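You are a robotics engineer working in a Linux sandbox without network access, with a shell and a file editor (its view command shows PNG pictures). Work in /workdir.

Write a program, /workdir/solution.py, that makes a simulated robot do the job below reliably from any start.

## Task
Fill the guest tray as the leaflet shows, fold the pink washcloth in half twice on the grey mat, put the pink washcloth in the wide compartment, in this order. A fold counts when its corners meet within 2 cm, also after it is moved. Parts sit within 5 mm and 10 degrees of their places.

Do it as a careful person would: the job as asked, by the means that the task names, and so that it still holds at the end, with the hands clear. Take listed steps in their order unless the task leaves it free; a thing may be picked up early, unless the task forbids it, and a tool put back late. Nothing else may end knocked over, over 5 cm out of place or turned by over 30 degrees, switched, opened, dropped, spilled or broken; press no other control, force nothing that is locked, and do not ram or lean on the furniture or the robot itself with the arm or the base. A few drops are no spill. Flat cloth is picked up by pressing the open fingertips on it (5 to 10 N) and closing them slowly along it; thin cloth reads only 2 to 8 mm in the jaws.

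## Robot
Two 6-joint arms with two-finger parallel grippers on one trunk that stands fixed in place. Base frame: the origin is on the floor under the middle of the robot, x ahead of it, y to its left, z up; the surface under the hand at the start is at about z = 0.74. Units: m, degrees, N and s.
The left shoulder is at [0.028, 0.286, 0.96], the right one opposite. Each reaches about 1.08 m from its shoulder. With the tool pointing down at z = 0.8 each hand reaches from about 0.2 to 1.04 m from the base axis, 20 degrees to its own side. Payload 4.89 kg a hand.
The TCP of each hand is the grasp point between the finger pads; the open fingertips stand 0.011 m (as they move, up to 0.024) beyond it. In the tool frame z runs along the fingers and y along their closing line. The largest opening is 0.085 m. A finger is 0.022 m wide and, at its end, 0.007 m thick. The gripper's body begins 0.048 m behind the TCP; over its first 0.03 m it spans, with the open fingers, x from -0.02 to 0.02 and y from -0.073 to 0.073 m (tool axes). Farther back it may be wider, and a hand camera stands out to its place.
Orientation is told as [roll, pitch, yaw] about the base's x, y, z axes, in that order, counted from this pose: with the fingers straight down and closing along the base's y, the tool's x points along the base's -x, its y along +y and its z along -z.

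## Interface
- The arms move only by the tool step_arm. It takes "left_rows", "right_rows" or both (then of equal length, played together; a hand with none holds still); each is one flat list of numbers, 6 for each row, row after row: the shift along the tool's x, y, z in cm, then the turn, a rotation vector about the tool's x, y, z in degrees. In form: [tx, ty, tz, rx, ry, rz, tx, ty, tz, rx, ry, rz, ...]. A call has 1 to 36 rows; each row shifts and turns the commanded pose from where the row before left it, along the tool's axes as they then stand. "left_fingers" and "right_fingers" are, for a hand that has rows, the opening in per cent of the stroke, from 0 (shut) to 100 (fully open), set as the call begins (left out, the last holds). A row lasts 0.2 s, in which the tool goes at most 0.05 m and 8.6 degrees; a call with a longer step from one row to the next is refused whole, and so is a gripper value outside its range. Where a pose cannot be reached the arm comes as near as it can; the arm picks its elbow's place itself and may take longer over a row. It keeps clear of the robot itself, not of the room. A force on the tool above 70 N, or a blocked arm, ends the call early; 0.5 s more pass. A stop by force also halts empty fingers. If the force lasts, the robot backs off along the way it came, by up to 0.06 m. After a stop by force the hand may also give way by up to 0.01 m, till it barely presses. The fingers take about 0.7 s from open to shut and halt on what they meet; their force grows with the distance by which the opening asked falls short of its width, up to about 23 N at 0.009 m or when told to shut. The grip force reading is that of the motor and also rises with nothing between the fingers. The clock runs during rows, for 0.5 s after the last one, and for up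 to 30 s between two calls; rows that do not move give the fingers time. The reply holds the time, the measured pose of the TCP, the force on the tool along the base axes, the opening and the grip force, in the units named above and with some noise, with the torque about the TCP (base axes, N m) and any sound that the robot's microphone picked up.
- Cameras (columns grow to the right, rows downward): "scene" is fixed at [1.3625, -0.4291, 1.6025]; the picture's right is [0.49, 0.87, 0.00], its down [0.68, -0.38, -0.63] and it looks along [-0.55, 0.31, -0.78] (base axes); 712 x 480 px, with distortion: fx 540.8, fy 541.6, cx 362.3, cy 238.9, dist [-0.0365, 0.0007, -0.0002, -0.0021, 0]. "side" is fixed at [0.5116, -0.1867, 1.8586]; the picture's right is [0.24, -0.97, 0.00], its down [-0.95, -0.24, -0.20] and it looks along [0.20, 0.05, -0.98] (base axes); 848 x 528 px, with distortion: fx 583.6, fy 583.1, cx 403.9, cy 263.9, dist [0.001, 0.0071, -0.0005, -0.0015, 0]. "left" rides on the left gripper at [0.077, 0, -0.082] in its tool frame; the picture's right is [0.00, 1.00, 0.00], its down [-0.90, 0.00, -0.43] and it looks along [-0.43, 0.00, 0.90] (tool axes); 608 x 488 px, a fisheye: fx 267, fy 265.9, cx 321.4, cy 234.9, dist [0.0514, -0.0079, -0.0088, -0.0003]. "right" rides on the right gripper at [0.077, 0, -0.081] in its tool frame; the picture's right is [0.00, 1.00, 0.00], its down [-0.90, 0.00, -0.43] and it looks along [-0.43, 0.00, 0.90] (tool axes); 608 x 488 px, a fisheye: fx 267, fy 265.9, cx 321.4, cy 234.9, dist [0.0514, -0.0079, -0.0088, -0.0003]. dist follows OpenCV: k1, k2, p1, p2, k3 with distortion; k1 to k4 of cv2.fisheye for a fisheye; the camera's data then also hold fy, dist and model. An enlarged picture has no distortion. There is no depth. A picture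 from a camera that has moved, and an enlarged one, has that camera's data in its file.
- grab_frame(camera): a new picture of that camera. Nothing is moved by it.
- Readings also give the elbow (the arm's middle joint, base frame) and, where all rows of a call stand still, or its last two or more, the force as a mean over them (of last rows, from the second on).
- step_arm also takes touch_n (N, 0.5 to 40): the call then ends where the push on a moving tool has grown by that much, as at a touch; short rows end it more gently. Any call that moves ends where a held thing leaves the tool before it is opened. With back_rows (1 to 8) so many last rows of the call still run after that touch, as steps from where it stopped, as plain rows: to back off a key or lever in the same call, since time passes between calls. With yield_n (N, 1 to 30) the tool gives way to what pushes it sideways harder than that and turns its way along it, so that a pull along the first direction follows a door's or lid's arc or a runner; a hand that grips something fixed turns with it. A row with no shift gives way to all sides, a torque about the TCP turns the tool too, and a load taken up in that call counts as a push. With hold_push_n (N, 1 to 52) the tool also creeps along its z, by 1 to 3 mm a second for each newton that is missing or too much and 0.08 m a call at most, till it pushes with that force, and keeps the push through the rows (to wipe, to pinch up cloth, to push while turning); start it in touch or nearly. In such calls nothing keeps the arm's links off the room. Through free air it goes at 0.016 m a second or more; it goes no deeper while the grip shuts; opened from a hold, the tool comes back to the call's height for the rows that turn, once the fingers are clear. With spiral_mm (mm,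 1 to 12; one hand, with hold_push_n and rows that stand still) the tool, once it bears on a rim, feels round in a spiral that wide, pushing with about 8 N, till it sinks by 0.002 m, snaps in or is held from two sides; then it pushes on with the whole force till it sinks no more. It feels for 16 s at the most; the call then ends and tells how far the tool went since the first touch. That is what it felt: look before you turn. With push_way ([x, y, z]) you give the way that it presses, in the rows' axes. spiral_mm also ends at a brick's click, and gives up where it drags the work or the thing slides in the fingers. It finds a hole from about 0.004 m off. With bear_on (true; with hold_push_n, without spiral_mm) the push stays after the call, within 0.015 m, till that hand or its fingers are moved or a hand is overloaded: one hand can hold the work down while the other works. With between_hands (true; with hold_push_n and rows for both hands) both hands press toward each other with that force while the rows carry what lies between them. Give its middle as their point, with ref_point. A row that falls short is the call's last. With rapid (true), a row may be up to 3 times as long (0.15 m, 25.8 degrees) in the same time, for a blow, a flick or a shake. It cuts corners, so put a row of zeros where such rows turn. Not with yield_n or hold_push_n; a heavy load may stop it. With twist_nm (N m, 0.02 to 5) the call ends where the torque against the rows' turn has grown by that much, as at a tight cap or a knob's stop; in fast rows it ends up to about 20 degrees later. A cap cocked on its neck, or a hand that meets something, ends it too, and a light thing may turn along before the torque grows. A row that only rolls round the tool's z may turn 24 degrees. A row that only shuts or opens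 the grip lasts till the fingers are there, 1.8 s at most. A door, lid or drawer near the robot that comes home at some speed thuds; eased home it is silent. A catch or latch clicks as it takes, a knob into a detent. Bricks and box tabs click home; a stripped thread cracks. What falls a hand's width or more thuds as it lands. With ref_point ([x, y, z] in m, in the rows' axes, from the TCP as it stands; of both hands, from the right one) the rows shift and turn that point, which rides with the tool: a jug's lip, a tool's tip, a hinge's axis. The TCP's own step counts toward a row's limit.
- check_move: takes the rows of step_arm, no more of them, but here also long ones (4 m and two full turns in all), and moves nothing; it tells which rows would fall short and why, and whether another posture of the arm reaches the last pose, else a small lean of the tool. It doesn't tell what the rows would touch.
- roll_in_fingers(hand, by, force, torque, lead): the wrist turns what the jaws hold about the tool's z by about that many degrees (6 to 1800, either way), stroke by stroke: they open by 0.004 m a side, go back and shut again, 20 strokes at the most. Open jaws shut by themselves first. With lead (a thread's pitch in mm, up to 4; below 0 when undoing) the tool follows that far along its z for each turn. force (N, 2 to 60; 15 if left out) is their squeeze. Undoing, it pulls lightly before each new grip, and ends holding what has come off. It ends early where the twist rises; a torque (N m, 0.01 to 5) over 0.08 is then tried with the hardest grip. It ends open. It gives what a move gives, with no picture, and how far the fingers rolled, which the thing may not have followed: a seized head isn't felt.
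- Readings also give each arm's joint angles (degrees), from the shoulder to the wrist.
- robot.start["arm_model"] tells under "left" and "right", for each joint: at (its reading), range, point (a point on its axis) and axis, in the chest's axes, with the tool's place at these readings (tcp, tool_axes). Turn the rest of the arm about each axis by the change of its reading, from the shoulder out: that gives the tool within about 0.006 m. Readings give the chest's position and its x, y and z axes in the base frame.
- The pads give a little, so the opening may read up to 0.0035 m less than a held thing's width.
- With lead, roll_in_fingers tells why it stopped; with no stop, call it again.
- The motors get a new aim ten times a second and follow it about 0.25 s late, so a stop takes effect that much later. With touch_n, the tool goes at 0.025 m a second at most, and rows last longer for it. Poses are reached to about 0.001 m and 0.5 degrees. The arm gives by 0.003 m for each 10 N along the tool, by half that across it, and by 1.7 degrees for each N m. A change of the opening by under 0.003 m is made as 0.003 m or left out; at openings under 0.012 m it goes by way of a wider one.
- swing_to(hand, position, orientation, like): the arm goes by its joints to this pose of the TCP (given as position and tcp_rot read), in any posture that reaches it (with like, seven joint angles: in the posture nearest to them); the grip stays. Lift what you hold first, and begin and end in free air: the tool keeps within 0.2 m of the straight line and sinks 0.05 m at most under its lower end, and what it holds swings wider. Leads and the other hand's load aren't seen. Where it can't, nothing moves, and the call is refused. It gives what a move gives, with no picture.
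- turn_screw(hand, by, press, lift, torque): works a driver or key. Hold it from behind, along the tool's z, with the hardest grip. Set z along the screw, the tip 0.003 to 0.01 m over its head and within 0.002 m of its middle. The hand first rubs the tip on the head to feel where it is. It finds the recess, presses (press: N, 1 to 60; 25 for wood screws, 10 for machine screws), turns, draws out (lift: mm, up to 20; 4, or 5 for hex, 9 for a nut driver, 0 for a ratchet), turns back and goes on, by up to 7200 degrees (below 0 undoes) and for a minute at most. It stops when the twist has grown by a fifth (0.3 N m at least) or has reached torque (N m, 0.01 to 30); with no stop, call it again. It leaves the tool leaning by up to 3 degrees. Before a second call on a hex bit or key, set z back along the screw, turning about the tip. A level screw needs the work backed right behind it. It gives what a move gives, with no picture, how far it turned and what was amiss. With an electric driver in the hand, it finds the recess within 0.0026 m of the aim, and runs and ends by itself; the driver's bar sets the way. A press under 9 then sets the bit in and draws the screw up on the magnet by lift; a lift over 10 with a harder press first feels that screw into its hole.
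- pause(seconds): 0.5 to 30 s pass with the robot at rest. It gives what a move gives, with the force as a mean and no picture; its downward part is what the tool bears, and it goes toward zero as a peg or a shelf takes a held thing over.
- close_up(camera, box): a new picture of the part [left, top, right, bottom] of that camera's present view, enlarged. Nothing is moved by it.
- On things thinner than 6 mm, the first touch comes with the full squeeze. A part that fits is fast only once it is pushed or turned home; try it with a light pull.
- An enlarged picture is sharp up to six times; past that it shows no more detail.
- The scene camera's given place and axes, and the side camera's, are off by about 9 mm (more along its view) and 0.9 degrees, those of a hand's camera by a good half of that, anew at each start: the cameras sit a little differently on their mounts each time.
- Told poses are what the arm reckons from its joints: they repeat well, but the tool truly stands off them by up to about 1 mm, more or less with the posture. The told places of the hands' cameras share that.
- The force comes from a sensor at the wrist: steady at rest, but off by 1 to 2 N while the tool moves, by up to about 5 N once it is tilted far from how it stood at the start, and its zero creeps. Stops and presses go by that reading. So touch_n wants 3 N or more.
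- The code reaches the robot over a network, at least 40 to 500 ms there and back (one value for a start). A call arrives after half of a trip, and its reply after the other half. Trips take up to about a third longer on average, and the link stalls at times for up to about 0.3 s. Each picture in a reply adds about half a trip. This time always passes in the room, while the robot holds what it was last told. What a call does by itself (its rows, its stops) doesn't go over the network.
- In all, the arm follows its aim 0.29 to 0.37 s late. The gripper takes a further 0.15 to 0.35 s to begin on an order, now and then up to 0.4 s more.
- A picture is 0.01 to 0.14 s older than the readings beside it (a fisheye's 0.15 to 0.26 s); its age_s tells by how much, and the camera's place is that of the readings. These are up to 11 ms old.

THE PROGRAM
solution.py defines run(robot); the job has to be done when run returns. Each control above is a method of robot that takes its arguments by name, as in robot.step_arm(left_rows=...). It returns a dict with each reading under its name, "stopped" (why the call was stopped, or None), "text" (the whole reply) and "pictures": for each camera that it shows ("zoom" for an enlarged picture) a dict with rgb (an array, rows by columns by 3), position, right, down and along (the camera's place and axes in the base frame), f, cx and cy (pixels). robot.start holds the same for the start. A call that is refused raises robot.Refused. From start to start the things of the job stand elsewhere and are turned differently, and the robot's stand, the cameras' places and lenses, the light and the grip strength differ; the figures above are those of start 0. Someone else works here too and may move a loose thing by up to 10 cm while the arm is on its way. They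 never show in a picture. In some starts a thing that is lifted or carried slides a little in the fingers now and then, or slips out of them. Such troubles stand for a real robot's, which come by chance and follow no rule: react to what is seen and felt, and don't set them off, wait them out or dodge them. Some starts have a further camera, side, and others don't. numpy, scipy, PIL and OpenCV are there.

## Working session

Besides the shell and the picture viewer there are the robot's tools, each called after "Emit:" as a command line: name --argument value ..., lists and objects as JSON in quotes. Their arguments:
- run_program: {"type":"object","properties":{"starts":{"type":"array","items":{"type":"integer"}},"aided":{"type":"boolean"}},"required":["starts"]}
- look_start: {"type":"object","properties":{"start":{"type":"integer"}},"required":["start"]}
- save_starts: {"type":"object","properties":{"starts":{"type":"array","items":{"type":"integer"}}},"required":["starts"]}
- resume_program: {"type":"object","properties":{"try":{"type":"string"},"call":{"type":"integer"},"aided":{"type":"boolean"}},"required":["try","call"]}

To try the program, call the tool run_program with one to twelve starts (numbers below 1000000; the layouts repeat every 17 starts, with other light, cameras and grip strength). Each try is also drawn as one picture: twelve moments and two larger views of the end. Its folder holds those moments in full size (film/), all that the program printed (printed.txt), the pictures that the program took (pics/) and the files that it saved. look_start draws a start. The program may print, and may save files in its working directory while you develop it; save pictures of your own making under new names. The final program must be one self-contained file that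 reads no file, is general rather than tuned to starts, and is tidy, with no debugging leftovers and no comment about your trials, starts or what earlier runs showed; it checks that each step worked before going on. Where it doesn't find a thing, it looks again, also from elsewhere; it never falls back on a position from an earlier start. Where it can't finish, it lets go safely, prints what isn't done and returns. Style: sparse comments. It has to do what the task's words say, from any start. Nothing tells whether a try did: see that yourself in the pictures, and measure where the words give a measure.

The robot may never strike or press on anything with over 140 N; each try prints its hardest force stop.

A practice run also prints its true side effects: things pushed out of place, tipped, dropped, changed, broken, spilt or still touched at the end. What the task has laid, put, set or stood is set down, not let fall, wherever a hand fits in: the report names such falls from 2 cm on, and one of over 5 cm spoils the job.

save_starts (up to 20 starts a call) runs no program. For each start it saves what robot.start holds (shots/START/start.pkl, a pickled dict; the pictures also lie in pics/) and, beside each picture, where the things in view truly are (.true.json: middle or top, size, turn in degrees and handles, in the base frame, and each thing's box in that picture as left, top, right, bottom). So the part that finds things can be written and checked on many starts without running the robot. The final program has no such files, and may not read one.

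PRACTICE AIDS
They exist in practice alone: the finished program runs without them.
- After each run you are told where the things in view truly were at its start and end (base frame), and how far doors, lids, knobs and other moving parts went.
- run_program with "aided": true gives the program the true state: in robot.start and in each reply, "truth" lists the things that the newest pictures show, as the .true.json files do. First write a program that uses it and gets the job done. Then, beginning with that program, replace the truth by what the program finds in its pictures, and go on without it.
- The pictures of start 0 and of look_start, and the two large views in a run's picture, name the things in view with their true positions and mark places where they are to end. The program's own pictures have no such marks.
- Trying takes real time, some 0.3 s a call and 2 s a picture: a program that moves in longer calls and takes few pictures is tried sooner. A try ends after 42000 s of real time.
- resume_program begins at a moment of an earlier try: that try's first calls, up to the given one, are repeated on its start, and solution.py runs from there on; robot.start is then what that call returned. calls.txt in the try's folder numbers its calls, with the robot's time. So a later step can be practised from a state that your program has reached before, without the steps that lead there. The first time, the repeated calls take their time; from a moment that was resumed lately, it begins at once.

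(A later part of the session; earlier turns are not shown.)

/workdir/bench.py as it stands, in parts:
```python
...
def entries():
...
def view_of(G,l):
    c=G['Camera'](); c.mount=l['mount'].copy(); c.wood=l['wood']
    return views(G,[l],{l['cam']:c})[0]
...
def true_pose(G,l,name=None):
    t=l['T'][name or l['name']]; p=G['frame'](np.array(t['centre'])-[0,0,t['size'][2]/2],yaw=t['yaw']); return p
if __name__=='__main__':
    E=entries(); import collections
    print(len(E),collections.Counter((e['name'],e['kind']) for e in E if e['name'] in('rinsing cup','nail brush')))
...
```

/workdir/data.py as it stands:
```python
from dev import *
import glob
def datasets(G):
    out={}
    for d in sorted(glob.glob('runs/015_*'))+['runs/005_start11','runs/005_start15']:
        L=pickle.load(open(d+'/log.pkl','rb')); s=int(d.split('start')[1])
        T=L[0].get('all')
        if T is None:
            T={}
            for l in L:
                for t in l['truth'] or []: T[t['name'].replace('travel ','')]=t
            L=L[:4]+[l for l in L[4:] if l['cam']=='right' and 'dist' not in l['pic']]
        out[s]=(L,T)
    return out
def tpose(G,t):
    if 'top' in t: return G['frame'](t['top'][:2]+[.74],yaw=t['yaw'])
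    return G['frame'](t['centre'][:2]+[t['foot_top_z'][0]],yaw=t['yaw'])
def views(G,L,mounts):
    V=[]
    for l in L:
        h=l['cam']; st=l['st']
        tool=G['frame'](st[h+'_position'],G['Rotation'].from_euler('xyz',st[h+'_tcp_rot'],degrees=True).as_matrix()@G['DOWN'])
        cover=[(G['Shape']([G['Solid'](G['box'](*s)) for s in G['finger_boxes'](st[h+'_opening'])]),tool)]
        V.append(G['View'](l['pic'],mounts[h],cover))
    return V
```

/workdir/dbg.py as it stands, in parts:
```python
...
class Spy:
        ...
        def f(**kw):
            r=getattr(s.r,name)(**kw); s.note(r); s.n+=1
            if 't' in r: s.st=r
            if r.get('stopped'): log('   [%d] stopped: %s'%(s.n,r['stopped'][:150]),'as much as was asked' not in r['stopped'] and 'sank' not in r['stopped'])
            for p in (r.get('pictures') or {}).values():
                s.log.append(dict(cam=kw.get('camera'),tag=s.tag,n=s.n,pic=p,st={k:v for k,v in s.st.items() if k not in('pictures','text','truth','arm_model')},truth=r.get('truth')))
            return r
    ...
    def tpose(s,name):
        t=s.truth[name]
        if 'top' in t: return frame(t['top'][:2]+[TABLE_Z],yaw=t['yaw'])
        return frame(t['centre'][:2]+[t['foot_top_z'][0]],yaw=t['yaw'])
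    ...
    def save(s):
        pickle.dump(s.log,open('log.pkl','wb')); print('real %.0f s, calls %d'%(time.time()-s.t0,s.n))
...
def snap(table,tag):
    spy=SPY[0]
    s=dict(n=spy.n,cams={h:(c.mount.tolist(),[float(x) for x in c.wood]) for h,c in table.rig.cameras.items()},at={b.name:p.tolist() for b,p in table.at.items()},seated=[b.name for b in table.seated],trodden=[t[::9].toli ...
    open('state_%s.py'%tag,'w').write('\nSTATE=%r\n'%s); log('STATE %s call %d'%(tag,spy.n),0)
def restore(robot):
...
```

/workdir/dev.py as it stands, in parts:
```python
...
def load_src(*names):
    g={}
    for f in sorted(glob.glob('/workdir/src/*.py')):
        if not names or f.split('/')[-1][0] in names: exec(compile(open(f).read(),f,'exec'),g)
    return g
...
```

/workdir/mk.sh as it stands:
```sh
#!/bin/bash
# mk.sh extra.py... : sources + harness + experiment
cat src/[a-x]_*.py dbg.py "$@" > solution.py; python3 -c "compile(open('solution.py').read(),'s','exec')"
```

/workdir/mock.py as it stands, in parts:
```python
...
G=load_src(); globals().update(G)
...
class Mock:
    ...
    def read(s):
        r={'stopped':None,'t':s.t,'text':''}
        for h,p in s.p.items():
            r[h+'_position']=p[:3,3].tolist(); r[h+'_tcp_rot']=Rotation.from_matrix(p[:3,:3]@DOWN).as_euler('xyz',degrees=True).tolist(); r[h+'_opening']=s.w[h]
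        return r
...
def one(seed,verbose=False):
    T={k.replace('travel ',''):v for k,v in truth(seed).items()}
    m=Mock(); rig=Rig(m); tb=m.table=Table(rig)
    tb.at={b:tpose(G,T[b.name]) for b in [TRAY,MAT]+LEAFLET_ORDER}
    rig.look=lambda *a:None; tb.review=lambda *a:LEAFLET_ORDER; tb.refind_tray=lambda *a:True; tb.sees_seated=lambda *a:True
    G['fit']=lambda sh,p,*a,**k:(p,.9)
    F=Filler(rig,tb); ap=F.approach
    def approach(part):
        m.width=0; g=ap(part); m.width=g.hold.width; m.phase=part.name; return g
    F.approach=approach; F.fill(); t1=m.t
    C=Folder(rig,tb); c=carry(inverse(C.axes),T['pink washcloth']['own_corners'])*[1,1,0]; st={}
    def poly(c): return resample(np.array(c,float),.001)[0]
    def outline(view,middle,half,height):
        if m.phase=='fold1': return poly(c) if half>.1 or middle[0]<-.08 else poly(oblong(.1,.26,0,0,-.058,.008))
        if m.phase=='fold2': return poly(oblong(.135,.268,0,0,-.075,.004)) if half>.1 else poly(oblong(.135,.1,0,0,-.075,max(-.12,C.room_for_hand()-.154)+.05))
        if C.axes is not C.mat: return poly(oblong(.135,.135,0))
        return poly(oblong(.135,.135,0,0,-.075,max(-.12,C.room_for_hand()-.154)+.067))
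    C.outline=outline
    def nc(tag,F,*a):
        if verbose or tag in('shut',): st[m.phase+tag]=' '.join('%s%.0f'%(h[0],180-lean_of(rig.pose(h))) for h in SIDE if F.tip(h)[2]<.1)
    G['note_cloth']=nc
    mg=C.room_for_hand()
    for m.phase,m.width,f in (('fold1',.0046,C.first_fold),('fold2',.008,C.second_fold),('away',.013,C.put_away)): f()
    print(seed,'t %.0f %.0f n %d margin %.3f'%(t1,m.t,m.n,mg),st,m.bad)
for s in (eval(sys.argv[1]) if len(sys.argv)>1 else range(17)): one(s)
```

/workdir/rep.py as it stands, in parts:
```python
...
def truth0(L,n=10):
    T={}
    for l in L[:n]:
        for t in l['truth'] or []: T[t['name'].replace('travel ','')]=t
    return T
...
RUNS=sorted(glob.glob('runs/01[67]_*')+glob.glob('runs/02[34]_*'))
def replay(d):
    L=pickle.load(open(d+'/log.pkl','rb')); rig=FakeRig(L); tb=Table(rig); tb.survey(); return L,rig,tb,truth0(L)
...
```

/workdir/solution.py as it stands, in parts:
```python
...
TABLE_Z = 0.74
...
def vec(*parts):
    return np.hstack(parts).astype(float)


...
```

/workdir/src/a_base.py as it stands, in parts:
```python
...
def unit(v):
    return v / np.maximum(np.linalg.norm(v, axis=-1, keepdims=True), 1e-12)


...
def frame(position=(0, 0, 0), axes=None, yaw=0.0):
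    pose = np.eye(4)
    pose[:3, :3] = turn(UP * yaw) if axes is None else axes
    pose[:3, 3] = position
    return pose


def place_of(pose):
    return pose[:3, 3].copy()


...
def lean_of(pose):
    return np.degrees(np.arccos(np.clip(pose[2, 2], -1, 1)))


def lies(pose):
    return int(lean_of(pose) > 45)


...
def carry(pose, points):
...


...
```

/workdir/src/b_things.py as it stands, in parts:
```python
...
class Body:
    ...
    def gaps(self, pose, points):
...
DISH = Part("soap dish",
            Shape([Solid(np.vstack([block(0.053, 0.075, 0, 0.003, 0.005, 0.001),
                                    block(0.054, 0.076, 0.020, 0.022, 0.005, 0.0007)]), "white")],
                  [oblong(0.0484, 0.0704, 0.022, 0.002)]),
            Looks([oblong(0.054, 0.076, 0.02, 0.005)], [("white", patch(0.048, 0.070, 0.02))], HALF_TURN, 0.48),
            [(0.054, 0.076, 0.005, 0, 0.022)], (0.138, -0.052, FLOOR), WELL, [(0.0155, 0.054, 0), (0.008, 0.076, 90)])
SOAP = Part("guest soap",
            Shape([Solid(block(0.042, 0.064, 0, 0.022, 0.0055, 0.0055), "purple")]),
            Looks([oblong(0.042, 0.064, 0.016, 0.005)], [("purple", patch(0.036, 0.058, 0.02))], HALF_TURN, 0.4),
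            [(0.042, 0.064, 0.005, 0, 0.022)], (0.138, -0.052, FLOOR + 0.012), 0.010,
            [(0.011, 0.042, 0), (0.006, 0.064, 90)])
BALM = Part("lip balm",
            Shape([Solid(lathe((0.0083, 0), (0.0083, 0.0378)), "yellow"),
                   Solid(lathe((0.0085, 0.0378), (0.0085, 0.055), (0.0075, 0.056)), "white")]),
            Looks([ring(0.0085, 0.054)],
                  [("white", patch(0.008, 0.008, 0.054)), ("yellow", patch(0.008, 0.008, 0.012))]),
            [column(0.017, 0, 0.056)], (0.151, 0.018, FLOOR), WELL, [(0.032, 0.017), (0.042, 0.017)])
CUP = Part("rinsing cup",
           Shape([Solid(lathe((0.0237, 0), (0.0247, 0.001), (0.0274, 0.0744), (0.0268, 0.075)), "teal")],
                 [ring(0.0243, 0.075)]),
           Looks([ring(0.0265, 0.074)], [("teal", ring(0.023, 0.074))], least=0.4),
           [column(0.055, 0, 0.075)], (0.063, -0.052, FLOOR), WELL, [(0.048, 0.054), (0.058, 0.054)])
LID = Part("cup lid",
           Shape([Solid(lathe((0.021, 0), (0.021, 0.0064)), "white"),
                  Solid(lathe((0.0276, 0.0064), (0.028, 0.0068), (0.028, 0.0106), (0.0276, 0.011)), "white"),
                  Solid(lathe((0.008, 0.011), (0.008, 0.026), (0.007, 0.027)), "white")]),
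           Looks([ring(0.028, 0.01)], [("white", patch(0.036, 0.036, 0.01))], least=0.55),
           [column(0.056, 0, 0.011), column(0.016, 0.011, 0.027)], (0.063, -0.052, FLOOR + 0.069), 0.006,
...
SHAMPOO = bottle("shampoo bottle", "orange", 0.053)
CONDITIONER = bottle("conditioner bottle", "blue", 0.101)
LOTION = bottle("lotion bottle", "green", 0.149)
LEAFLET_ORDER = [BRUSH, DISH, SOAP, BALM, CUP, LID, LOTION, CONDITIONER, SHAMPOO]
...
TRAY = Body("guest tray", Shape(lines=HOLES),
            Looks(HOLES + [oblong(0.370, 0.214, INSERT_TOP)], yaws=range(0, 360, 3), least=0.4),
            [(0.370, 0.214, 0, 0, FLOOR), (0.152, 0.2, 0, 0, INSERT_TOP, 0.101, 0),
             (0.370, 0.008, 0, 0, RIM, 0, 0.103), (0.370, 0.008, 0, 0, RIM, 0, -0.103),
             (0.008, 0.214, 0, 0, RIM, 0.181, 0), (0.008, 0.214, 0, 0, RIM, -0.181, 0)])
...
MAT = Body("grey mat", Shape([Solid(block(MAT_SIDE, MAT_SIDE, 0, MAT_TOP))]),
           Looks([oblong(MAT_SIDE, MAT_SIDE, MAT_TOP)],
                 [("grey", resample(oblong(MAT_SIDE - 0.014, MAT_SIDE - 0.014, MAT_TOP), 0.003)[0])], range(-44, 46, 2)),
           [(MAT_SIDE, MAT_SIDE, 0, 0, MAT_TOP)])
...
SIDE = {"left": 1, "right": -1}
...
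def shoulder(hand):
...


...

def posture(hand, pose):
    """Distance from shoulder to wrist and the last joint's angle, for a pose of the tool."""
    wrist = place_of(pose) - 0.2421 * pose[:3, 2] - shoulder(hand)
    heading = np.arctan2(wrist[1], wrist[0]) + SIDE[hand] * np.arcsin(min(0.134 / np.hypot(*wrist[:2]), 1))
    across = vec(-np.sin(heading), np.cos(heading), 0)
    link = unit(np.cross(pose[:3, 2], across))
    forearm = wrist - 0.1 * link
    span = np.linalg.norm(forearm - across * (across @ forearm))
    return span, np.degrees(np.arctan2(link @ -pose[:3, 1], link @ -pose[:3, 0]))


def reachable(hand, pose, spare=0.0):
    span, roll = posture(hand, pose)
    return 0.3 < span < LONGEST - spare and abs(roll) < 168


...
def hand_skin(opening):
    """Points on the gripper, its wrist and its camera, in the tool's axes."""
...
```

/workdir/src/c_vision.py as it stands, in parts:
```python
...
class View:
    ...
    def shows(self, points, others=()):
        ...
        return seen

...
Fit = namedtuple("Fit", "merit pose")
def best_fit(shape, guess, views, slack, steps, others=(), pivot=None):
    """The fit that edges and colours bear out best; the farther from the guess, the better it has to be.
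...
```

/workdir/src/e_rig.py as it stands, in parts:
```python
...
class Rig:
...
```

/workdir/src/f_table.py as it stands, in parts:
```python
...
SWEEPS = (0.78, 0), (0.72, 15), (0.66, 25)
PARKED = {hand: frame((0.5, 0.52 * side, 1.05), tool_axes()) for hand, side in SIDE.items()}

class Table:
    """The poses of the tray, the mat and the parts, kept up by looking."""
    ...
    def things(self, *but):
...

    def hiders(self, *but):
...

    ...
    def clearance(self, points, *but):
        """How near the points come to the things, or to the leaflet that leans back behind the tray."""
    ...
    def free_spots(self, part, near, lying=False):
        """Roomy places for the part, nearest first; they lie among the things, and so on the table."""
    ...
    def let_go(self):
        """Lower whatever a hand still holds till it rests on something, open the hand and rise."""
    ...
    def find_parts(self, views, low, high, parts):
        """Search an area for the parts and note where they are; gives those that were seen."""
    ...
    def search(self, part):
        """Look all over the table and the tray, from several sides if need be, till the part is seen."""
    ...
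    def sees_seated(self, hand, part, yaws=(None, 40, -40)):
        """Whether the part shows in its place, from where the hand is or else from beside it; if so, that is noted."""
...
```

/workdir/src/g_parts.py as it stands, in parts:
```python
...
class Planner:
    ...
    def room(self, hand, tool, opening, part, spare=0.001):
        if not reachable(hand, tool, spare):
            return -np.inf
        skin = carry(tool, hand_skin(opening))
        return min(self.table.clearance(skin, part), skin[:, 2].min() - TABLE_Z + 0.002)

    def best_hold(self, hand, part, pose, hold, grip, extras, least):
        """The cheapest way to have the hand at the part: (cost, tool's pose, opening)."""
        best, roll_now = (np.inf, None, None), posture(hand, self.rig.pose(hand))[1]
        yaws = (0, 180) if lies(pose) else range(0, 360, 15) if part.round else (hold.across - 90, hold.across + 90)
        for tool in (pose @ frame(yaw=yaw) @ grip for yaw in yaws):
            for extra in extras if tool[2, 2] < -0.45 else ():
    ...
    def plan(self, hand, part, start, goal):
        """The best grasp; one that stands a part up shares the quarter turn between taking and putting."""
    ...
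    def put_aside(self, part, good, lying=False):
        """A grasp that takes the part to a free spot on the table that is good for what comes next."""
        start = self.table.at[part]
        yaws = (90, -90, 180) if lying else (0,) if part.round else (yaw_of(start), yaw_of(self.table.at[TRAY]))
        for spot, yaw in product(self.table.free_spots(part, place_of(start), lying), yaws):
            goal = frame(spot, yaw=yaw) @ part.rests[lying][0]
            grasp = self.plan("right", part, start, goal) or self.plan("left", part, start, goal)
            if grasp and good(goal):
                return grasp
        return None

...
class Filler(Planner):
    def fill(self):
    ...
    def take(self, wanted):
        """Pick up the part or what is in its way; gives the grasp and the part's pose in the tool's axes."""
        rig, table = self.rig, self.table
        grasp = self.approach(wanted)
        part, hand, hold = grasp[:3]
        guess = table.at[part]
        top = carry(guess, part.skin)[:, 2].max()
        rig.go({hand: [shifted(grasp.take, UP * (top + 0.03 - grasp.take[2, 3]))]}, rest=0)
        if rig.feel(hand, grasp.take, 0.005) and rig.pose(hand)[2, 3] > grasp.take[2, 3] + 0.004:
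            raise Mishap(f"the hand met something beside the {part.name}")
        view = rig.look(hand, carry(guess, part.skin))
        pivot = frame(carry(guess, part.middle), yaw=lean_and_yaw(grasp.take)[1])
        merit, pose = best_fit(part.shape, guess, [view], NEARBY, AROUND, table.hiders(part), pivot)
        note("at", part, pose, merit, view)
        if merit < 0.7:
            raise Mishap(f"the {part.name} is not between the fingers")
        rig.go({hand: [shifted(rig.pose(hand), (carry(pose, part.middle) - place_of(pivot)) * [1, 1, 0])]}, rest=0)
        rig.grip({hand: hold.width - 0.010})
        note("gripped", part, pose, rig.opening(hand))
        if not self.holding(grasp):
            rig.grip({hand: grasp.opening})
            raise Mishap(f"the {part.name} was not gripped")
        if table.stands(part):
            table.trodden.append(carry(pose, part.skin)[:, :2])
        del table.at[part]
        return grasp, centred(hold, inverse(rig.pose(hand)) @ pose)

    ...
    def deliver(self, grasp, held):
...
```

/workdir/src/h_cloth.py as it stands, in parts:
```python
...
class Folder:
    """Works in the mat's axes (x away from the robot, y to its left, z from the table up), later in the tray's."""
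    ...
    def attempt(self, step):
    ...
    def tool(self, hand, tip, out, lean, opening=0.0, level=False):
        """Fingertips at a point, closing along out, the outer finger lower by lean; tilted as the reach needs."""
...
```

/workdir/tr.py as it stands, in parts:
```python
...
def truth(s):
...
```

```bash
cd /workdir && cat > ed.py <<'E'
def sub(p,*pairs):
    s=open(p).read()
    for a,b in pairs:
        assert s.count(a)==1,(p,a,s.count(a)); s=s.replace(a,b)
    open(p,'w').write(s)
def between(p,a,b):
    s=open(p).read(); i=s.index(a); return s[i:s.index(b,i) if b else None]
E
python3 - <<'E'
from ed import *
p='src/b_things.py'
sub(p,(between(p,'def posture','def reachable'),'''def wrist_joints(hand, pose):
    """For a pose of the tool: the middle of the wrist, the end of the forearm and the elbow's axis."""
    wrist = place_of(pose) - 0.2421 * pose[:3, 2]
    x, y, _ = wrist - shoulder(hand)
    heading = np.arctan2(y, x) + SIDE[hand] * np.arcsin(min(0.134 / np.hypot(x, y), 1))
    across = vec(-np.sin(heading), np.cos(heading), 0)
    return wrist, wrist - 0.1 * unit(np.cross(pose[:3, 2], across)), across


def posture(hand, pose):
    """Distance from the shoulder to the end of the forearm and the last joint's angle, for a pose of the tool."""
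    wrist, forearm, across = wrist_joints(hand, pose)
    link, reach = wrist - forearm, forearm - shoulder(hand)
    return (np.linalg.norm(reach - across * (across @ reach)),
            np.degrees(np.arctan2(link @ -pose[:3, 1], link @ -pose[:3, 0])))


'''))
p='src/g_parts.py'
sub(p,('''        skin = carry(tool, hand_skin(opening))
        return min(self.table.clearance(skin, part), skin[:, 2].min() - TABLE_Z + 0.002)
''','''        skin = carry(tool, hand_skin(opening))
        room = min(self.table.clearance(skin, part), skin[:, 2].min() - TABLE_Z + 0.002)
        if tool[2, 2] > -0.87:
            wrist, forearm, across = wrist_joints(hand, tool)
            joints = np.array([wrist, wrist + 0.05 * tool[:3, 2], forearm, forearm + 0.1 * SIDE[hand] * across])
            room = min(room, self.table.clearance(joints, part) - 0.065, joints[:, 2].min() - TABLE_Z - 0.065)
        return room
'''))
sub('mock.py',("tb.refind_tray=lambda *a:True; tb.sees_seated=lambda *a:True","tb.refind_tray=lambda *a,**k:tb.at[TRAY]; tb.sees_seated=lambda h,p:tb.seated.append(p); G['best_fit']=lambda sh,p,*a:Fit(1,p); tb.examine=lambda p:0"),
("for s in (eval","if __name__=='__main__':\n  for s in (eval"))
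E
cat > mock2.py <<'E'
from mock import *
import collections
rng=np.random.default_rng(int(sys.argv[1])); C=collections.Counter(); tmax=0
for seed in range(int(sys.argv[1]),17,2):
  T={k.replace('travel ',''):v for k,v in truth(seed).items()}
  for part in (BALM,CUP,LOTION,CONDITIONER,SHAMPOO):
    m=Mock(); rig=Rig(m); tb=m.table=Table(rig)
    tb.at={b:tpose(G,T[b.name]) for b in [TRAY,MAT]+LEAFLET_ORDER}
    for p in LEAFLET_ORDER[:LEAFLET_ORDER.index(part)+1]:
        o=tb.at.pop(p); tb.trodden.append(carry(o,p.skin)[:,:2])
        if p is not part: tb.seated.append(p)
    while 1:
        xy=o[:2,3]+rng.normal(0,.06,2); g=0
        for b,gg in((MAT,.006),(TRAY,.006)):
            if b.gaps(tb.at[b],vec(xy,.741)[None])[0]<0: g=gg
        pose=frame(vec(xy,.74+g),yaw=rng.uniform(0,360))@part.rests[1][0]
        if xy[0]>.6 and min(b.gaps(q,carry(pose,part.skin)).min() for b,q in tb.things())>-.0005: break
    tb.at[part]=pose
    rig.look=lambda *a:None; tb.review=lambda *a:LEAFLET_ORDER; tb.refind_tray=lambda *a,**k:tb.at[TRAY]; tb.sees_seated=lambda h,p:tb.seated.append(p); G['best_fit']=lambda sh,p,*a:Fit(1,p); tb.examine=lambda p:0
    F=Filler(rig,tb); ap=F.approach; steps=[]
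    def approach(q):
        global tmax
        m.width=0; t=time.time(); g=ap(q); tmax=max(tmax,time.time()-t); m.width=g.hold.width
        steps.append(('N' if g.part is not q else '')+g.hand[0]+'%.0f>%.0f'%(180-lean_of(g.take),180-lean_of(g.put))+'L'*lies(g.goal)); return g
    F.approach=approach
    try:
        while part not in tb.seated and len(steps)<6: F.deliver(*F.take(part))
    except Trouble as e: steps.append(str(e)[:12])
    C[len(steps) if part in tb.seated else 'fail']+=1
    if len(steps)!=2 or m.bad or part not in tb.seated: print(seed,part.name[:7],xy.round(2),'g',g,'dir %.0f'%np.degrees(np.arctan2(pose[1,2],pose[0,2])),steps,m.bad)
print(C,'slowest %.1f'%tmax)
E
export OMP_NUM_THREADS=1 OPENBLAS_NUM_THREADS=1; time (python3 mock2.py 0 > a.txt 2>&1 & python3 mock2.py 1 >b.txt 2>&1; wait); cat a.txt b.txt | cut -c1-200
```

```text
0 conditi [0.6  0.04] g 0 dir 1 ['r0>0L', 'r45>45', 'r0>0'] {}
4 lip bal [0.73 0.  ] g 0 dir 116 ['Nr0>0', 'r0>0L', 'r45>45', 'r0>0'] {}
4 lotion  [0.65 0.36] g 0 dir -136 ['r45>45', 'r8>8'] {' hands': -0.192}
6 conditi [0.63 0.24] g 0 dir -104 ['r37>53', 'r8>8'] {' hands': -0.161}
8 rinsing [0.75 0.  ] g 0 dir -15 ['r0>0L', 'r45>45', 'r0>0'] {}
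10 rinsing [ 0.99 -0.02] g 0 dir -12 ['Nr0>0', 'no way was f'] {}
10 lotion  [ 0.86 -0.08] g 0 dir 87 ['r0>0L', 'r45>45', 'r0>0'] {}
10 conditi [ 0.85 -0.06] g 0 dir 45 ['r0>0L', 'r29>61', 'r0>0'] {}
12 rinsing [ 0.74 -0.05] g 0 dir 16 ['r24>24L', 'r37>53', 'r8>8'] {}
16 lip bal [0.65 0.11] g 0 dir -120 ['r8>8L', 'r29>61', 'r0>0'] {}
16 conditi [0.67 0.15] g 0 dir 60 ['r8>8L', 'r45>45', 'r8>8'] {}
Counter({2: 36, 3: 7, 4: 1, 'fail': 1}) slowest 13.3
1 lotion  [0.64 0.16] g 0 dir -90 ['r0>0L', 'r45>45', 'r8>8'] {}
1 conditi [0.63 0.15] g 0 dir -7 ['r29>61', 'r8>8'] {' hands': -0.172}
9 lip bal [ 0.68 -0.08] g 0 dir 135 ['Nr0>0', 'r16>16L', 'r45>45', 'r0>0'] {}
9 lotion  [0.74 0.03] g 0.006 dir -98 ['r24>24L', 'r29>61', 'r8>8'] {}
11 lotion  [0.68 0.02] g 0 dir 48 ['r0>0L', 'r45>45', 'r8>8'] {}
13 lip bal [0.7  0.08] g 0 dir 140 ['Nr0>0', 'Nr0>0', 'r0>0L', 'r37>53', 'r0>0'] {}
15 rinsing [ 0.75 -0.03] g 0 dir 6 ['r0>0L', 'r29>61', 'r16>16'] {}
Counter({2: 34, 3: 4, 4: 1, 5: 1}) slowest 16.6
real	1m15.345s
user	1m54.173s
sys	0m0.204s
```

```bash
cd /workdir && python3 - <<'E'
from ed import *
sub('src/f_table.py',("frame((0.5, 0.52 * side, 1.05)","frame((0.48, 0.56 * side, 1.1)"))
sub('src/g_parts.py',('''        for spot, yaw in product(self.table.free_spots(part, place_of(start), lying), yaws):
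''','''        hands = sorted(SIDE, key=lambda hand: np.linalg.norm(shoulder(hand) - place_of(start)))
        for spot, yaw in product(self.table.free_spots(part, place_of(start), lying), yaws):
'''),('self.plan("right", part, start, goal) or self.plan("left", part, start, goal)','self.plan(hands[0], part, start, goal) or self.plan(hands[1], part, start, goal)'))
E
cat > m14.py <<'E'
from rep import *
notes=[]
G['note']=lambda tag,part,pose,m,score=None: notes.append((part,lies(pose),m,score,pose)) if tag=='rest' else 0
for d in RUNS[int(sys.argv[1])::2]:
    notes.clear(); t=time.time(); L,rig,tb,T=replay(d)
    e={b:np.linalg.norm((tb.at[b]-tpose(G,T[b.name]))[:2,3]*1e3) for b in LEAFLET_ORDER if b in tb.at and b.name in T}
    print(d[-7:],'%.0fs'%(time.time()-t),'miss',[b.name for b in LEAFLET_ORDER if b not in tb.at or lies(tb.at[b])],'maxerr %.0f'%max(e.values()),max(e,key=e.get).name,'min merit %.2f'%min(n[2] for n in notes if not n[1]),
      'lying:',' '.join('%s %.2f/%.2f(%.2f)'%(n[0].name[:5],n[2],[m[2] for m in notes if m[0] is n[0]][0],n[3]) for n in notes if n[1]))
    if d[-2:] in('46','51'):
        k={'46':53,'51':48}[d[-2:]]; notes.clear(); part={'46':CONDITIONER,'51':LOTION}[d[-2:]]
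        tb.seated=LEAFLET_ORDER[:LEAFLET_ORDER.index(part)]
        for p in tb.seated+[part]: tb.at.pop(p)
        rig.k=k; tb.search(part); T=truth0(L[k:],4)
        print('   found',carry(tb.at[part],part.middle).round(3),T[part.name]['centre'],tb.at[part][:3,2].round(2),[(n[0].name[:5],n[1],round(n[2],2),round(float(n[3]),2)) for n in notes])
E
export OMP_NUM_THREADS=1 OPENBLAS_NUM_THREADS=1; time (python3 m14.py 0 > a.txt 2>&1 & python3 m14.py 1 >b.txt 2>&1; wait); cat a.txt b.txt | cut -c1-260 | sed 's/np.float64//g'
```

```text
start34 23s miss [] maxerr 2 rinsing cup min merit 0.76 lying: rinsi 0.56/0.90(0.41)
start36 22s miss [] maxerr 1 lip balm min merit 0.93 lying: rinsi 0.53/1.01(0.29)
start37 22s miss [] maxerr 2 guest soap min merit 0.94 lying: rinsi 0.63/0.94(0.38)
start39 23s miss [] maxerr 1 shampoo bottle min merit 0.91 lying: rinsi 0.54/1.13(0.41) lip b 0.18/1.25(0.12)
start47 24s miss [] maxerr 2 guest soap min merit 0.83 lying: rinsi 0.55/1.08(0.39)
start50 22s miss [] maxerr 3 lip balm min merit 0.74 lying: rinsi 0.53/0.91(0.46)
start35 22s miss [] maxerr 2 conditioner bottle min merit 0.82 lying: rinsi 0.57/1.08(0.38)
start44 22s miss [] maxerr 1 lip balm min merit 0.93 lying: rinsi 0.36/1.01(0.25) lip b 0.12/1.15(0.14)
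start38 22s miss [] maxerr 2 guest soap min merit 0.88 lying: rinsi 0.55/1.12(0.44)
start46 23s miss [] maxerr 2 cup lid min merit 0.96 lying: rinsi 0.55/1.00(0.42)
   found [0.749 0.098 0.755] [0.748, 0.099, 0.755] [ 0.63 -0.78  0.  ] [('condi', 1, (1.32), 0.25), ('shamp', 0, (0.96), 0.55)]
start49 23s miss [] maxerr 1 cup lid min merit 0.96 lying: rinsi 0.65/0.99(0.33)
start51 22s miss [] maxerr 2 cup lid min merit 0.85 lying: rinsi 0.54/1.09(0.44)
   found [0.623 0.293 0.755] [0.622, 0.294, 0.755] [-0.46  0.89  0.  ] [('lotio', 1, (1.35), 0.23), ('condi', 0, (1.07), 0.59), ('shamp', 0, (0.82), 0.37)]
real	2m27.988s
user	4m34.010s
sys	0m1.690s
```

```bash
cd /workdir && cat > m15.py <<'E'
from bench import *
G=load_src(); globals().update(G); last=[]
G['note']=lambda tag,part,pose,m,x=None: last.append(m)
BY={b.name:b for b in [TRAY,MAT]+LEAFLET_ORDER}; R={}
class FR:
    def look(s,*a): return v
def table_of(e):
    tb=Table(FR()); tb.at={BY[n]:tpose(G,t) for n,t in e['T'].items() if n in BY}; tb.at.setdefault(MAT,frame((5,5,.74))); return tb
for e in entries()[int(sys.argv[1])::2]:
    v=view_of(G,e); b=BY[e['name']]; tb=table_of(e); t=true_pose(G,e); last.clear()
    if e['kind']=='seated':
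        tb.at[TRAY]=tb.at.get(TRAY); 
        if tb.at[TRAY] is None: continue
        ok=tb.sees_seated('right',b,[None]); R.setdefault('seated',[]).append((round(last[0],2),ok,b.name[:7],e['run']))
        for p in LEAFLET_ORDER[LEAFLET_ORDER.index(b)+1:]:
            if p is LID and b is not CUP or p is SOAP and b is not DISH: continue
            if v.shows(carry(tb.at[TRAY]@p.seat,p.skin)).mean()>.8:
                last.clear(); ok=tb.sees_seated('right',p,[None]); R.setdefault('empty',[]).append((-round(last[0],2),ok,p.name[:7],e['run']))
                if ok: tb.seated.remove(p)
    if e['kind']=='review' and TRAY in tb.at:
        seen=tb.find_parts([v],t[:2,3]-.17,t[:2,3]+.17,[b]) 
        R.setdefault('review',[]).append((round(max(last,default=0),2),b in seen,b.name[:7],e['run']))
        R.setdefault('reverr',[]).append((-round(np.linalg.norm((tb.at[b]-t)[:3,3])*1e3,1),b.name[:7],e['run']))
    if e['kind']=='at':
        m,p=best_fit(b.shape,t,[v],NEARBY,AROUND,tb.hiders(b)); R.setdefault('at',[]).append((round(m,2),b.name[:7],e['run']))
for k,x in R.items(): print(k,len(x),sorted(x)[:6])
E
export OMP_NUM_THREADS=1 OPENBLAS_NUM_THREADS=1; time (python3 m15.py 0 > a.txt 2>&1 & python3 m15.py 1 >b.txt 2>&1; wait); cat a.txt b.txt | sed 's/np.float64//g;s/[()]//g' | cut -c1-260 
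```

```text
review 64 [0.98, True, 'shampoo', '50', 0.99, True, 'nail br', '34', 0.99, True, 'nail br', '37', 0.99, True, 'nail br', '39', 0.99, True, 'shampoo', '34', 1.03, True, 'nail br', '47']
reverr 64 [-2.1, 'rinsing', '34', -2.0, 'lip bal', '49', -1.8, 'lotion ', '47', -1.5, 'lip bal', '34', -1.5, 'nail br', '37', -1.5, 'rinsing', '47']
seated 44 [0.71, True, 'nail br', '47', 0.83, True, 'nail br', '38', 0.94, True, 'nail br', '35', 1.02, True, 'nail br', '39', 1.06, True, 'nail br', '49', 1.06, True, 'shampoo', '50']
at 52 [-0.0, 'cup lid', '51', 1.12, 'nail br', '46', 1.15, 'nail br', '46', 1.15, 'rinsing', '44', 1.15, 'rinsing', '46', 1.16, 'rinsing', '49']
empty 20 [-0.12, False, 'guest s', '44', -0.09, False, 'cup lid', '37', -0.05, False, 'guest s', '46', -0.02, False, 'cup lid', '36', 0.05, False, 'cup lid', '47', 0.05, False, 'guest s', '38']
at 62 [-0.0, 'guest s', '35', 0.0, 'guest s', '49', 1.05, 'nail br', '47', 1.06, 'nail br', '39', 1.09, 'nail br', '39', 1.1, 'nail br', '39']
seated 53 [0.92, False, 'nail br', '34', 1.04, True, 'nail br', '51', 1.04, True, 'soap di', '49', 1.07, True, 'nail br', '46', 1.09, True, 'conditi', '47', 1.13, True, 'nail br', '44']
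empty 29 [-0.16, False, 'guest s', '51', -0.14, False, 'guest s', '47', -0.12, False, 'cup lid', '35', -0.1, False, 'guest s', '36', -0.08, False, 'guest s', '34', -0.07, False, 'cup lid', '34']
review 53 [1.03, True, 'shampoo', '37', 1.11, True, 'shampoo', '35', 1.12, True, 'rinsing', '49', 1.12, True, 'shampoo', '44', 1.13, True, 'shampoo', '35', 1.14, True, 'lip bal', '36']
reverr 53 [-2.1, 'lip bal', '47', -1.6, 'soap di', '47', -1.5, 'conditi', '47', -1.5, 'lip bal', '39', -1.5, 'rinsing', '49', -1.4, 'rinsing', '35']
real	1m10.511s
user	1m51.553s
sys	0m1.620s
```

```bash
cd /workdir && cat > x4.py <<'E'

def run(robot):
    spy,rig,table=restore(robot)
    done=LEAFLET_ORDER[:LEAFLET_ORDER.index(LOTION)]
    for p in done+[LOTION]: table.trodden.append(carry(table.at.pop(p),p.skin)[:,:2])
    table.seated=done[:]; G=globals(); G['LEAFLET_ORDER']=LEAFLET_ORDER[len(done):]
    try:
        table.let_go(); Filler(rig,table).fill(); snap(table,'filled')
        F=Folder(rig,table); F.attempt(F.first_fold); snap(table,'fold1'); F.attempt(F.second_fold); snap(table,'fold2'); F.attempt(F.put_away)
    except Trouble as e: print('TROUBLE',e)
    finally: spy.save()
E
./mk.sh runs/024_start51/state_survey.py x4.py; for s in 38 39; do grep -A100 "STATE filled" runs/024_start$s/notes.txt | grep "down\|away\|shut\|dragged" | cut -c1-150; echo; done
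```

```text
[203] t348 shut (-121 126 9) (-112 -131 8) (124 -125 6) (111 134 6) top 20 l(-118 107 5) w4.8 F[5, -2, 8] r(-111 -112 5) w4.8 F[5, 2, 7]
[204] t352 dragged (-197 134 120) (-196 -123 118) (-8 -124 6) (-12 135 6) top 130 l(-195 115 117) w4.4 F[0, 0, -1] r(-195 -104 115) w4.4 F[0, 2, 0]
[207] t356 down (-51 129 23) (-45 -129 21) (-8 -124 6) (-12 135 7) top 33 l(-48 109 20) w4.4 F[-1, -1, 0] r(-44 -110 20) w4.4 F[-2, 2, 0]
[211] t362 away (-10 130 16) (-11 -128 20) (-8 -124 6) (-12 135 6) top 20 l(-22 110 115) w60.5 F[-1, -1, 0] r(-17 -110 114) w60.5 F[-2, 1, -1]
[221] t384 shut (-19 114 32) (-11 -128 20) (-8 -124 6) (-30 119 20) top 33 l(-67 89 7) w8.5 F[-2, 1, 7]
[222] t385 dragged (-18 116 40) (-10 -125 20) (-7 -121 6) (-30 122 31) top 41 l(-69 93 18) w8.5 F[1, 0, -1]
[225] t391 down (-13 -47 46) (-10 -125 19) (-7 -122 6) (-23 -40 39) top 60 SPREAD 85 l(-68 -65 29) w8.5 F[0, 1, 0]
[229] t398 away (-10 -120 23) (-8 -124 16) (-7 -122 6) (-13 -106 28) top 42 SPREAD 18 l(-68 -93 126) w66.3 F[1, 0, -1]
[241] t424 shut (-13 -80 61) (-17 -102 23) (-16 -98 19) (-27 -61 56) top 61 SPREAD 42 r(-56 -74 13) w12.9 F[0, -1, 8]
[245] t438 down (-34 -59 62) (-55 -49 30) (-50 -53 22) (-17 -45 60) top 62 SPREAD 38 r(-28 -13 19) w11.9 F[1, 2, 3]
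[249] t445 away (-72 -58 26) (-80 -61 14) (-74 -61 9) (-59 -56 31) top 40 SPREAD 21 r(-51 -13 112) w56.1 F[-1, 1, -1]

[273] t502 shut (-114 111 6) (-103 -145 9) (132 -139 6) (118 120 7) top 21 l(-112 90 5) w4.3 F[5, 0, 7] r(-101 -128 5) w5.0 F[3, 0, 9]
[274] t506 dragged (-198 136 118) (-197 -120 119) (-9 -126 6) (-13 133 6) top 131 l(-195 116 116) w4.3 F[0, -1, 0] r(-195 -103 115) w4.3 F[0, 0, 0]
[277] t510 down (-54 126 22) (-48 -129 22) (-9 -126 6) (-13 133 7) top 33 l(-51 106 20) w4.3 F[-2, 0, 0] r(-45 -112 19) w4.3 F[0, 0, -1]
[281] t517 away (-9 126 17) (-18 -128 19) (-9 -126 6) (-13 133 6) top 20 l(-25 106 115) w60.4 F[-2, 0, -1] r(-19 -112 114) w60.7 F[0, 0, -1]
[291] t539 shut (-19 114 29) (-18 -128 19) (-9 -126 6) (-28 115 17) top 31 l(-67 87 6) w8.9 F[-1, 2, 7]
[292] t540 dragged (-17 116 37) (-17 -125 19) (-8 -123 6) (-28 118 26) top 40 l(-68 92 17) w8.3 F[1, -1, -2]
[295] t546 down (-10 -46 46) (-17 -125 19) (-8 -123 6) (-20 -42 37) top 58 SPREAD 83 l(-63 -67 29) w8.3 F[0, 0, -1]
[299] t554 away (-4 -125 24) (-15 -125 14) (-8 -123 6) (-10 -113 29) top 41 SPREAD 13 l(-64 -95 126) w66.3 F[1, 0, -2]
[311] t580 shut (-12 -101 49) (-24 -99 27) (-27 -100 6) (-22 -68 60) top 60 SPREAD 34 r(-51 -76 12) w12.9 F[-3, -2, 7]
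[315] t595 down (-54 -50 48) (-46 -36 25) (-53 -31 9) (-20 -51 62) top 62 SPREAD 38 r(-27 -13 20) w11.6 F[2, 0, 5]
[319] t602 away (-75 -55 9) (-69 -45 9) (-62 -36 9) (-68 -55 33) top 46 SPREAD 23 r(-51 -13 111) w55.4 F[0, 0, -1]
```

Emit:
resume_program --try "024_start51" --call 160 --aided true

```text
start 51: the program ran to its end; ended at 826 s after 194 calls; force stops 0; side effects: none; picture: runs/025_start51/film.png
truly, at the start (base frame, m): guest tray middle [0.858, -0.238, 0.754], turned -85.0 degrees; travel shampoo bottle middle [0.651, -0.009, 0.781], turned -52.0 degrees; travel conditioner bottle middle [0.677, 0.077, 0.781], turned -32.0 degrees; travel lotion bottle middle [0.656, 0.23, 0.781], turned 52.0 degrees; nail brush middle [0.667, -0.343, 0.754], turned 1.0 degrees; lip balm middle [0.647, 0.177, 0.768], turned 144.0 degrees; rinsing cup middle [0.676, -0.083, 0.778], turned -66.0 degrees; soap dish middle [0.657, -0.162, 0.751], turned -89.0 degrees; guest soap middle [0.679, -0.251, 0.751], turned -96.0 degrees; cup lid middle [0.762, -0.518, 0.753], turned -50.0 degrees; pink washcloth middle [0.881, 0.135, 0.746], its own corners [[0.737, 0.261, 0.746], [0.753, 0.001, 0.746], [1.015, 0.013, 0.746], [1.0, 0.273, 0.746]], 100% lying open; grey mat top [0.885, 0.145, 0.743], turned -90.0 degrees; wide compartment top [0.852, -0.162, 0.746], turned -85.0 degrees
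truly, at the end (base frame, m): guest tray middle [0.858, -0.238, 0.754], turned -85.0 degrees; travel shampoo bottle middle [0.932, -0.286, 0.787], turned -103.0 degrees; travel conditioner bottle middle [0.936, -0.334, 0.787], turned -117.0 degrees; travel lotion bottle middle [0.94, -0.381, 0.787], turned -5.0 degrees; nail brush middle [0.883, -0.315, 0.76], turned -86.0 degrees; lip balm middle [0.889, -0.387, 0.774], turned 104.0 degrees; rinsing cup middle [0.811, -0.305, 0.784], turned -95.0 degrees; soap dish middle [0.817, -0.38, 0.757], turned -86.0 degrees; guest soap middle [0.817, -0.379, 0.769], turned -86.0 degrees; cup lid middle [0.811, -0.305, 0.828], turned -30.0 degrees; pink washcloth middle [0.836, -0.161, 0.76], its own corners [[0.781, -0.227, 0.768], [0.78, -0.221, 0.759], [0.797, -0.212, 0.749], [0.788, -0.22, 0.792]], 26% lying open; grey mat top [0.885, 0.145, 0.743], turned -90.0 degrees; wide compartment top [0.852, -0.163, 0.746], turned -85.0 degrees; leaflet middle [1.159, -0.202, 0.873], turned -89.0 degrees
[32] t352 lotio examined 1.190 err  0.0  0.8  0.7 lean 87.9/90 z 0.734
   [57] stopped: stopped in row 6 (right hand): the held thing left the tool; the commanded pose is now the measured one
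lotion bottle: stopped in row 6 (right hand): the held thing left the tool; the commanded pose is now the measured one
[68] t446 lotio examined 1.282 err  0.2  0.7  0.1 lean 90.2/90 z 0.739
[87] t500 lotio examined 1.212 err  0.6  0.1  0.3 lean 88.4/90 z 0.739
[172] t717 away (-6 126 16) (-12 -131 19) (-9 -125 6) (-12 135 6) top 20
[190] t765 away (-8 -128 22) (-10 -128 14) (-9 -122 6) (-13 -120 27) top 37 SPREAD 9
[210] t820 away (-76 -59 28) (-77 -53 19) (-59 -45 9) (-68 -53 52) top 52 SPREAD 21
real 2198 s, calls 212
```

```bash
cd /workdir; cut -c1-150 runs/025_start51/notes.txt | grep -v "stopped: stopped in row .* the force" | sed -n '1,75p'
```

```text
[28] t333 lotio rest 1.372 score 0.24 lean 89
[28] t333 condi rest 1.138 score 0.61 lean 0
[28] t333 shamp rest 0.896 score 0.38 lean 0
[32] t352 lotio rest 0.874 score 0.17 lean 89
[32] t352 lotio rest 1.190 score 0.17 lean 89
[32] t352 lotio rest 0.671 score 0.14 lean 89
[32] t352 lotio rest 0.673 score 0.12 lean 89
[32] t352 lotio examined 1.190 err  0.0  0.8  0.7 lean 87.9/90 z 0.734
[36] t366 lotio at 1.188 err  0.5 -0.7 -1.1 lean 87.9/90 z 0.734
[38] t370 lotio gripped 0.030 
[41] t378 lotio held 1.372 err  0.4  0.8 -2.3 lean 2.3/3 z 0.866
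[43] t382 lotio held 1.518 err -0.1  0.3 -2.4 lean 0.2/1 z 0.758
[45] t389 lotio set -0.002 
[49] t400 lotio rest 1.274 score 0.55 lean 0
[49] t400 lotio review 0.003 err  1.2  0.2 -0.0 lean 0.0/0 z 0.74
[53] t408 lotio at 1.461 err  0.8  0.6 -0.2 lean 0.0/0 z 0.74
[55] t413 lotio gripped 0.030 
   [57] stopped: stopped in row 6 (right hand): the held thing left the tool; the commanded pose is now the measured one
[64] t426 lotio rest 1.224 score 0.21 lean 89
[64] t426 condi rest 1.157 score 0.63 lean 0
[64] t426 shamp rest 0.888 score 0.37 lean 0
[68] t446 lotio rest 1.282 score 0.17 lean 89
[68] t446 lotio rest 1.261 score 0.19 lean 89
[68] t446 lotio rest 0.689 score 0.13 lean 89
[68] t446 lotio examined 1.282 err  0.2  0.7  0.1 lean 90.2/90 z 0.739
[72] t460 lotio at 1.476 err  0.7 -0.3 -1.7 lean 90.2/90 z 0.739
[74] t464 lotio gripped 0.030 
[77] t472 lotio held 1.396 err  0.6 -0.1 -0.4 lean 87.3/90 z 0.866
[77] t472 condi rest 1.300 score 0.57 lean 0
[79] t478 lotio held 1.484 err  0.3  0.8 -1.9 lean 92.5/93 z 0.753
[81] t485 lotio set -0.002 
[87] t500 lotio rest 1.212 score 0.18 lean 89
[87] t500 lotio rest 1.176 score 0.19 lean 89
[87] t500 lotio rest 0.723 score 0.17 lean 89
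[87] t500 lotio rest 0.620 score 0.13 lean 89
[87] t500 lotio examined 1.212 err  0.6  0.1  0.3 lean 88.4/90 z 0.739
[91] t518 lotio at 1.414 err  0.6 -0.7 -1.0 lean 88.4/90 z 0.739
[93] t522 lotio gripped 0.030 
[96] t532 lotio held 1.355 err  0.8 -1.2 -1.0 lean 1.0/2 z 0.866
[96] t532 condi rest 1.288 score 0.61 lean 0
[96] t532 condi rest 0.664 score 0.31 lean 89
[98] t537 lotio held 1.408 err  0.3 -0.2 -0.7 lean 0.3/2 z 0.755
[100] t543 lotio set 0.000 
[104] t554 lotio rest 1.275 score 0.53 lean 0
[104] t554 condi rest 1.319 score 0.49 lean 0
[104] t554 lotio review 0.001 err  1.2 -0.5 -0.0 lean 0.0/0 z 0.74
[108] t562 lotio at 1.440 err  0.8 -0.0 -0.1 lean 0.0/0 z 0.74
[110] t566 lotio gripped 0.030 
[113] t573 lotio held 1.414 err  0.5  0.2  0.4 lean 0.6/1 z 0.863
[113] t573 tray tray 0.922 err -0.0 -0.6 -0.5 yaw -0.2 lean 0.0/0 z 0.74
[115] t578 lotio held 1.459 err  0.9 -0.2  0.6 lean 0.3/0 z 0.769
[115] t578 tray tray 0.984 err  0.3 -0.4 -0.3 yaw -0.2 lean 0.0/0 z 0.74
[117] t585 lotio down 0.001 
[120] t590 lotio seated 1.328 err  1.1  0.3 -0.4 lean 0.2/0 z 0.746
[122] t595 condi rest 1.298 score 0.54 lean 0
[122] t595 shamp rest 1.178 score 0.45 lean 0
[122] t595 condi review 0.001 err -0.0  0.1 -0.0 lean 0.0/0 z 0.74
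[126] t604 condi at 1.388 err  0.2  0.6  0.1 lean 0.0/0 z 0.74
[128] t609 condi gripped 0.030 
[131] t616 condi held 1.417 err -0.3  0.8  0.7 lean 0.6/0 z 0.864
[131] t616 tray tray 0.980 err -0.2  0.1 -0.5 yaw -0.2 lean 0.0/0 z 0.74
[133] t620 condi held 1.431 err -0.2  0.2  0.4 lean 0.3/1 z 0.769
[133] t620 tray tray 0.996 err  0.3 -0.4 -0.6 yaw -0.2 lean 0.0/0 z 0.74
[135] t628 condi down 0.001 
[138] t632 condi seated 1.113 err  0.6  1.1 -1.3 lean 3.3/0 z 0.746
[140] t637 shamp rest 1.110 score 0.45 lean 0
[140] t637 shamp review 0.001 err  0.1  0.1 -0.0 lean 0.0/0 z 0.74
[144] t645 shamp at 1.383 err  0.6  0.3  0.1 lean 0.0/0 z 0.74
[146] t649 shamp gripped 0.030 
[149] t656 shamp held 1.216 err -0.2 -0.6 -0.5 lean 0.2/0 z 0.864
[149] t656 tray tray 1.000 err -0.1 -0.3 -0.5 yaw -0.2 lean 0.0/0 z 0.74
[151] t660 shamp held 1.291 err  0.7  0.1 -0.5 lean 0.2/0 z 0.77
[151] t660 tray tray 0.993 err  0.5 -0.5 -0.5 yaw -0.1 lean 0.0/0 z 0.74
[153] t668 shamp down 0.000 
[156] t673 shamp seated 1.203 err  0.6  0.7 -0.6 lean 0.3/0 z 0.746
```

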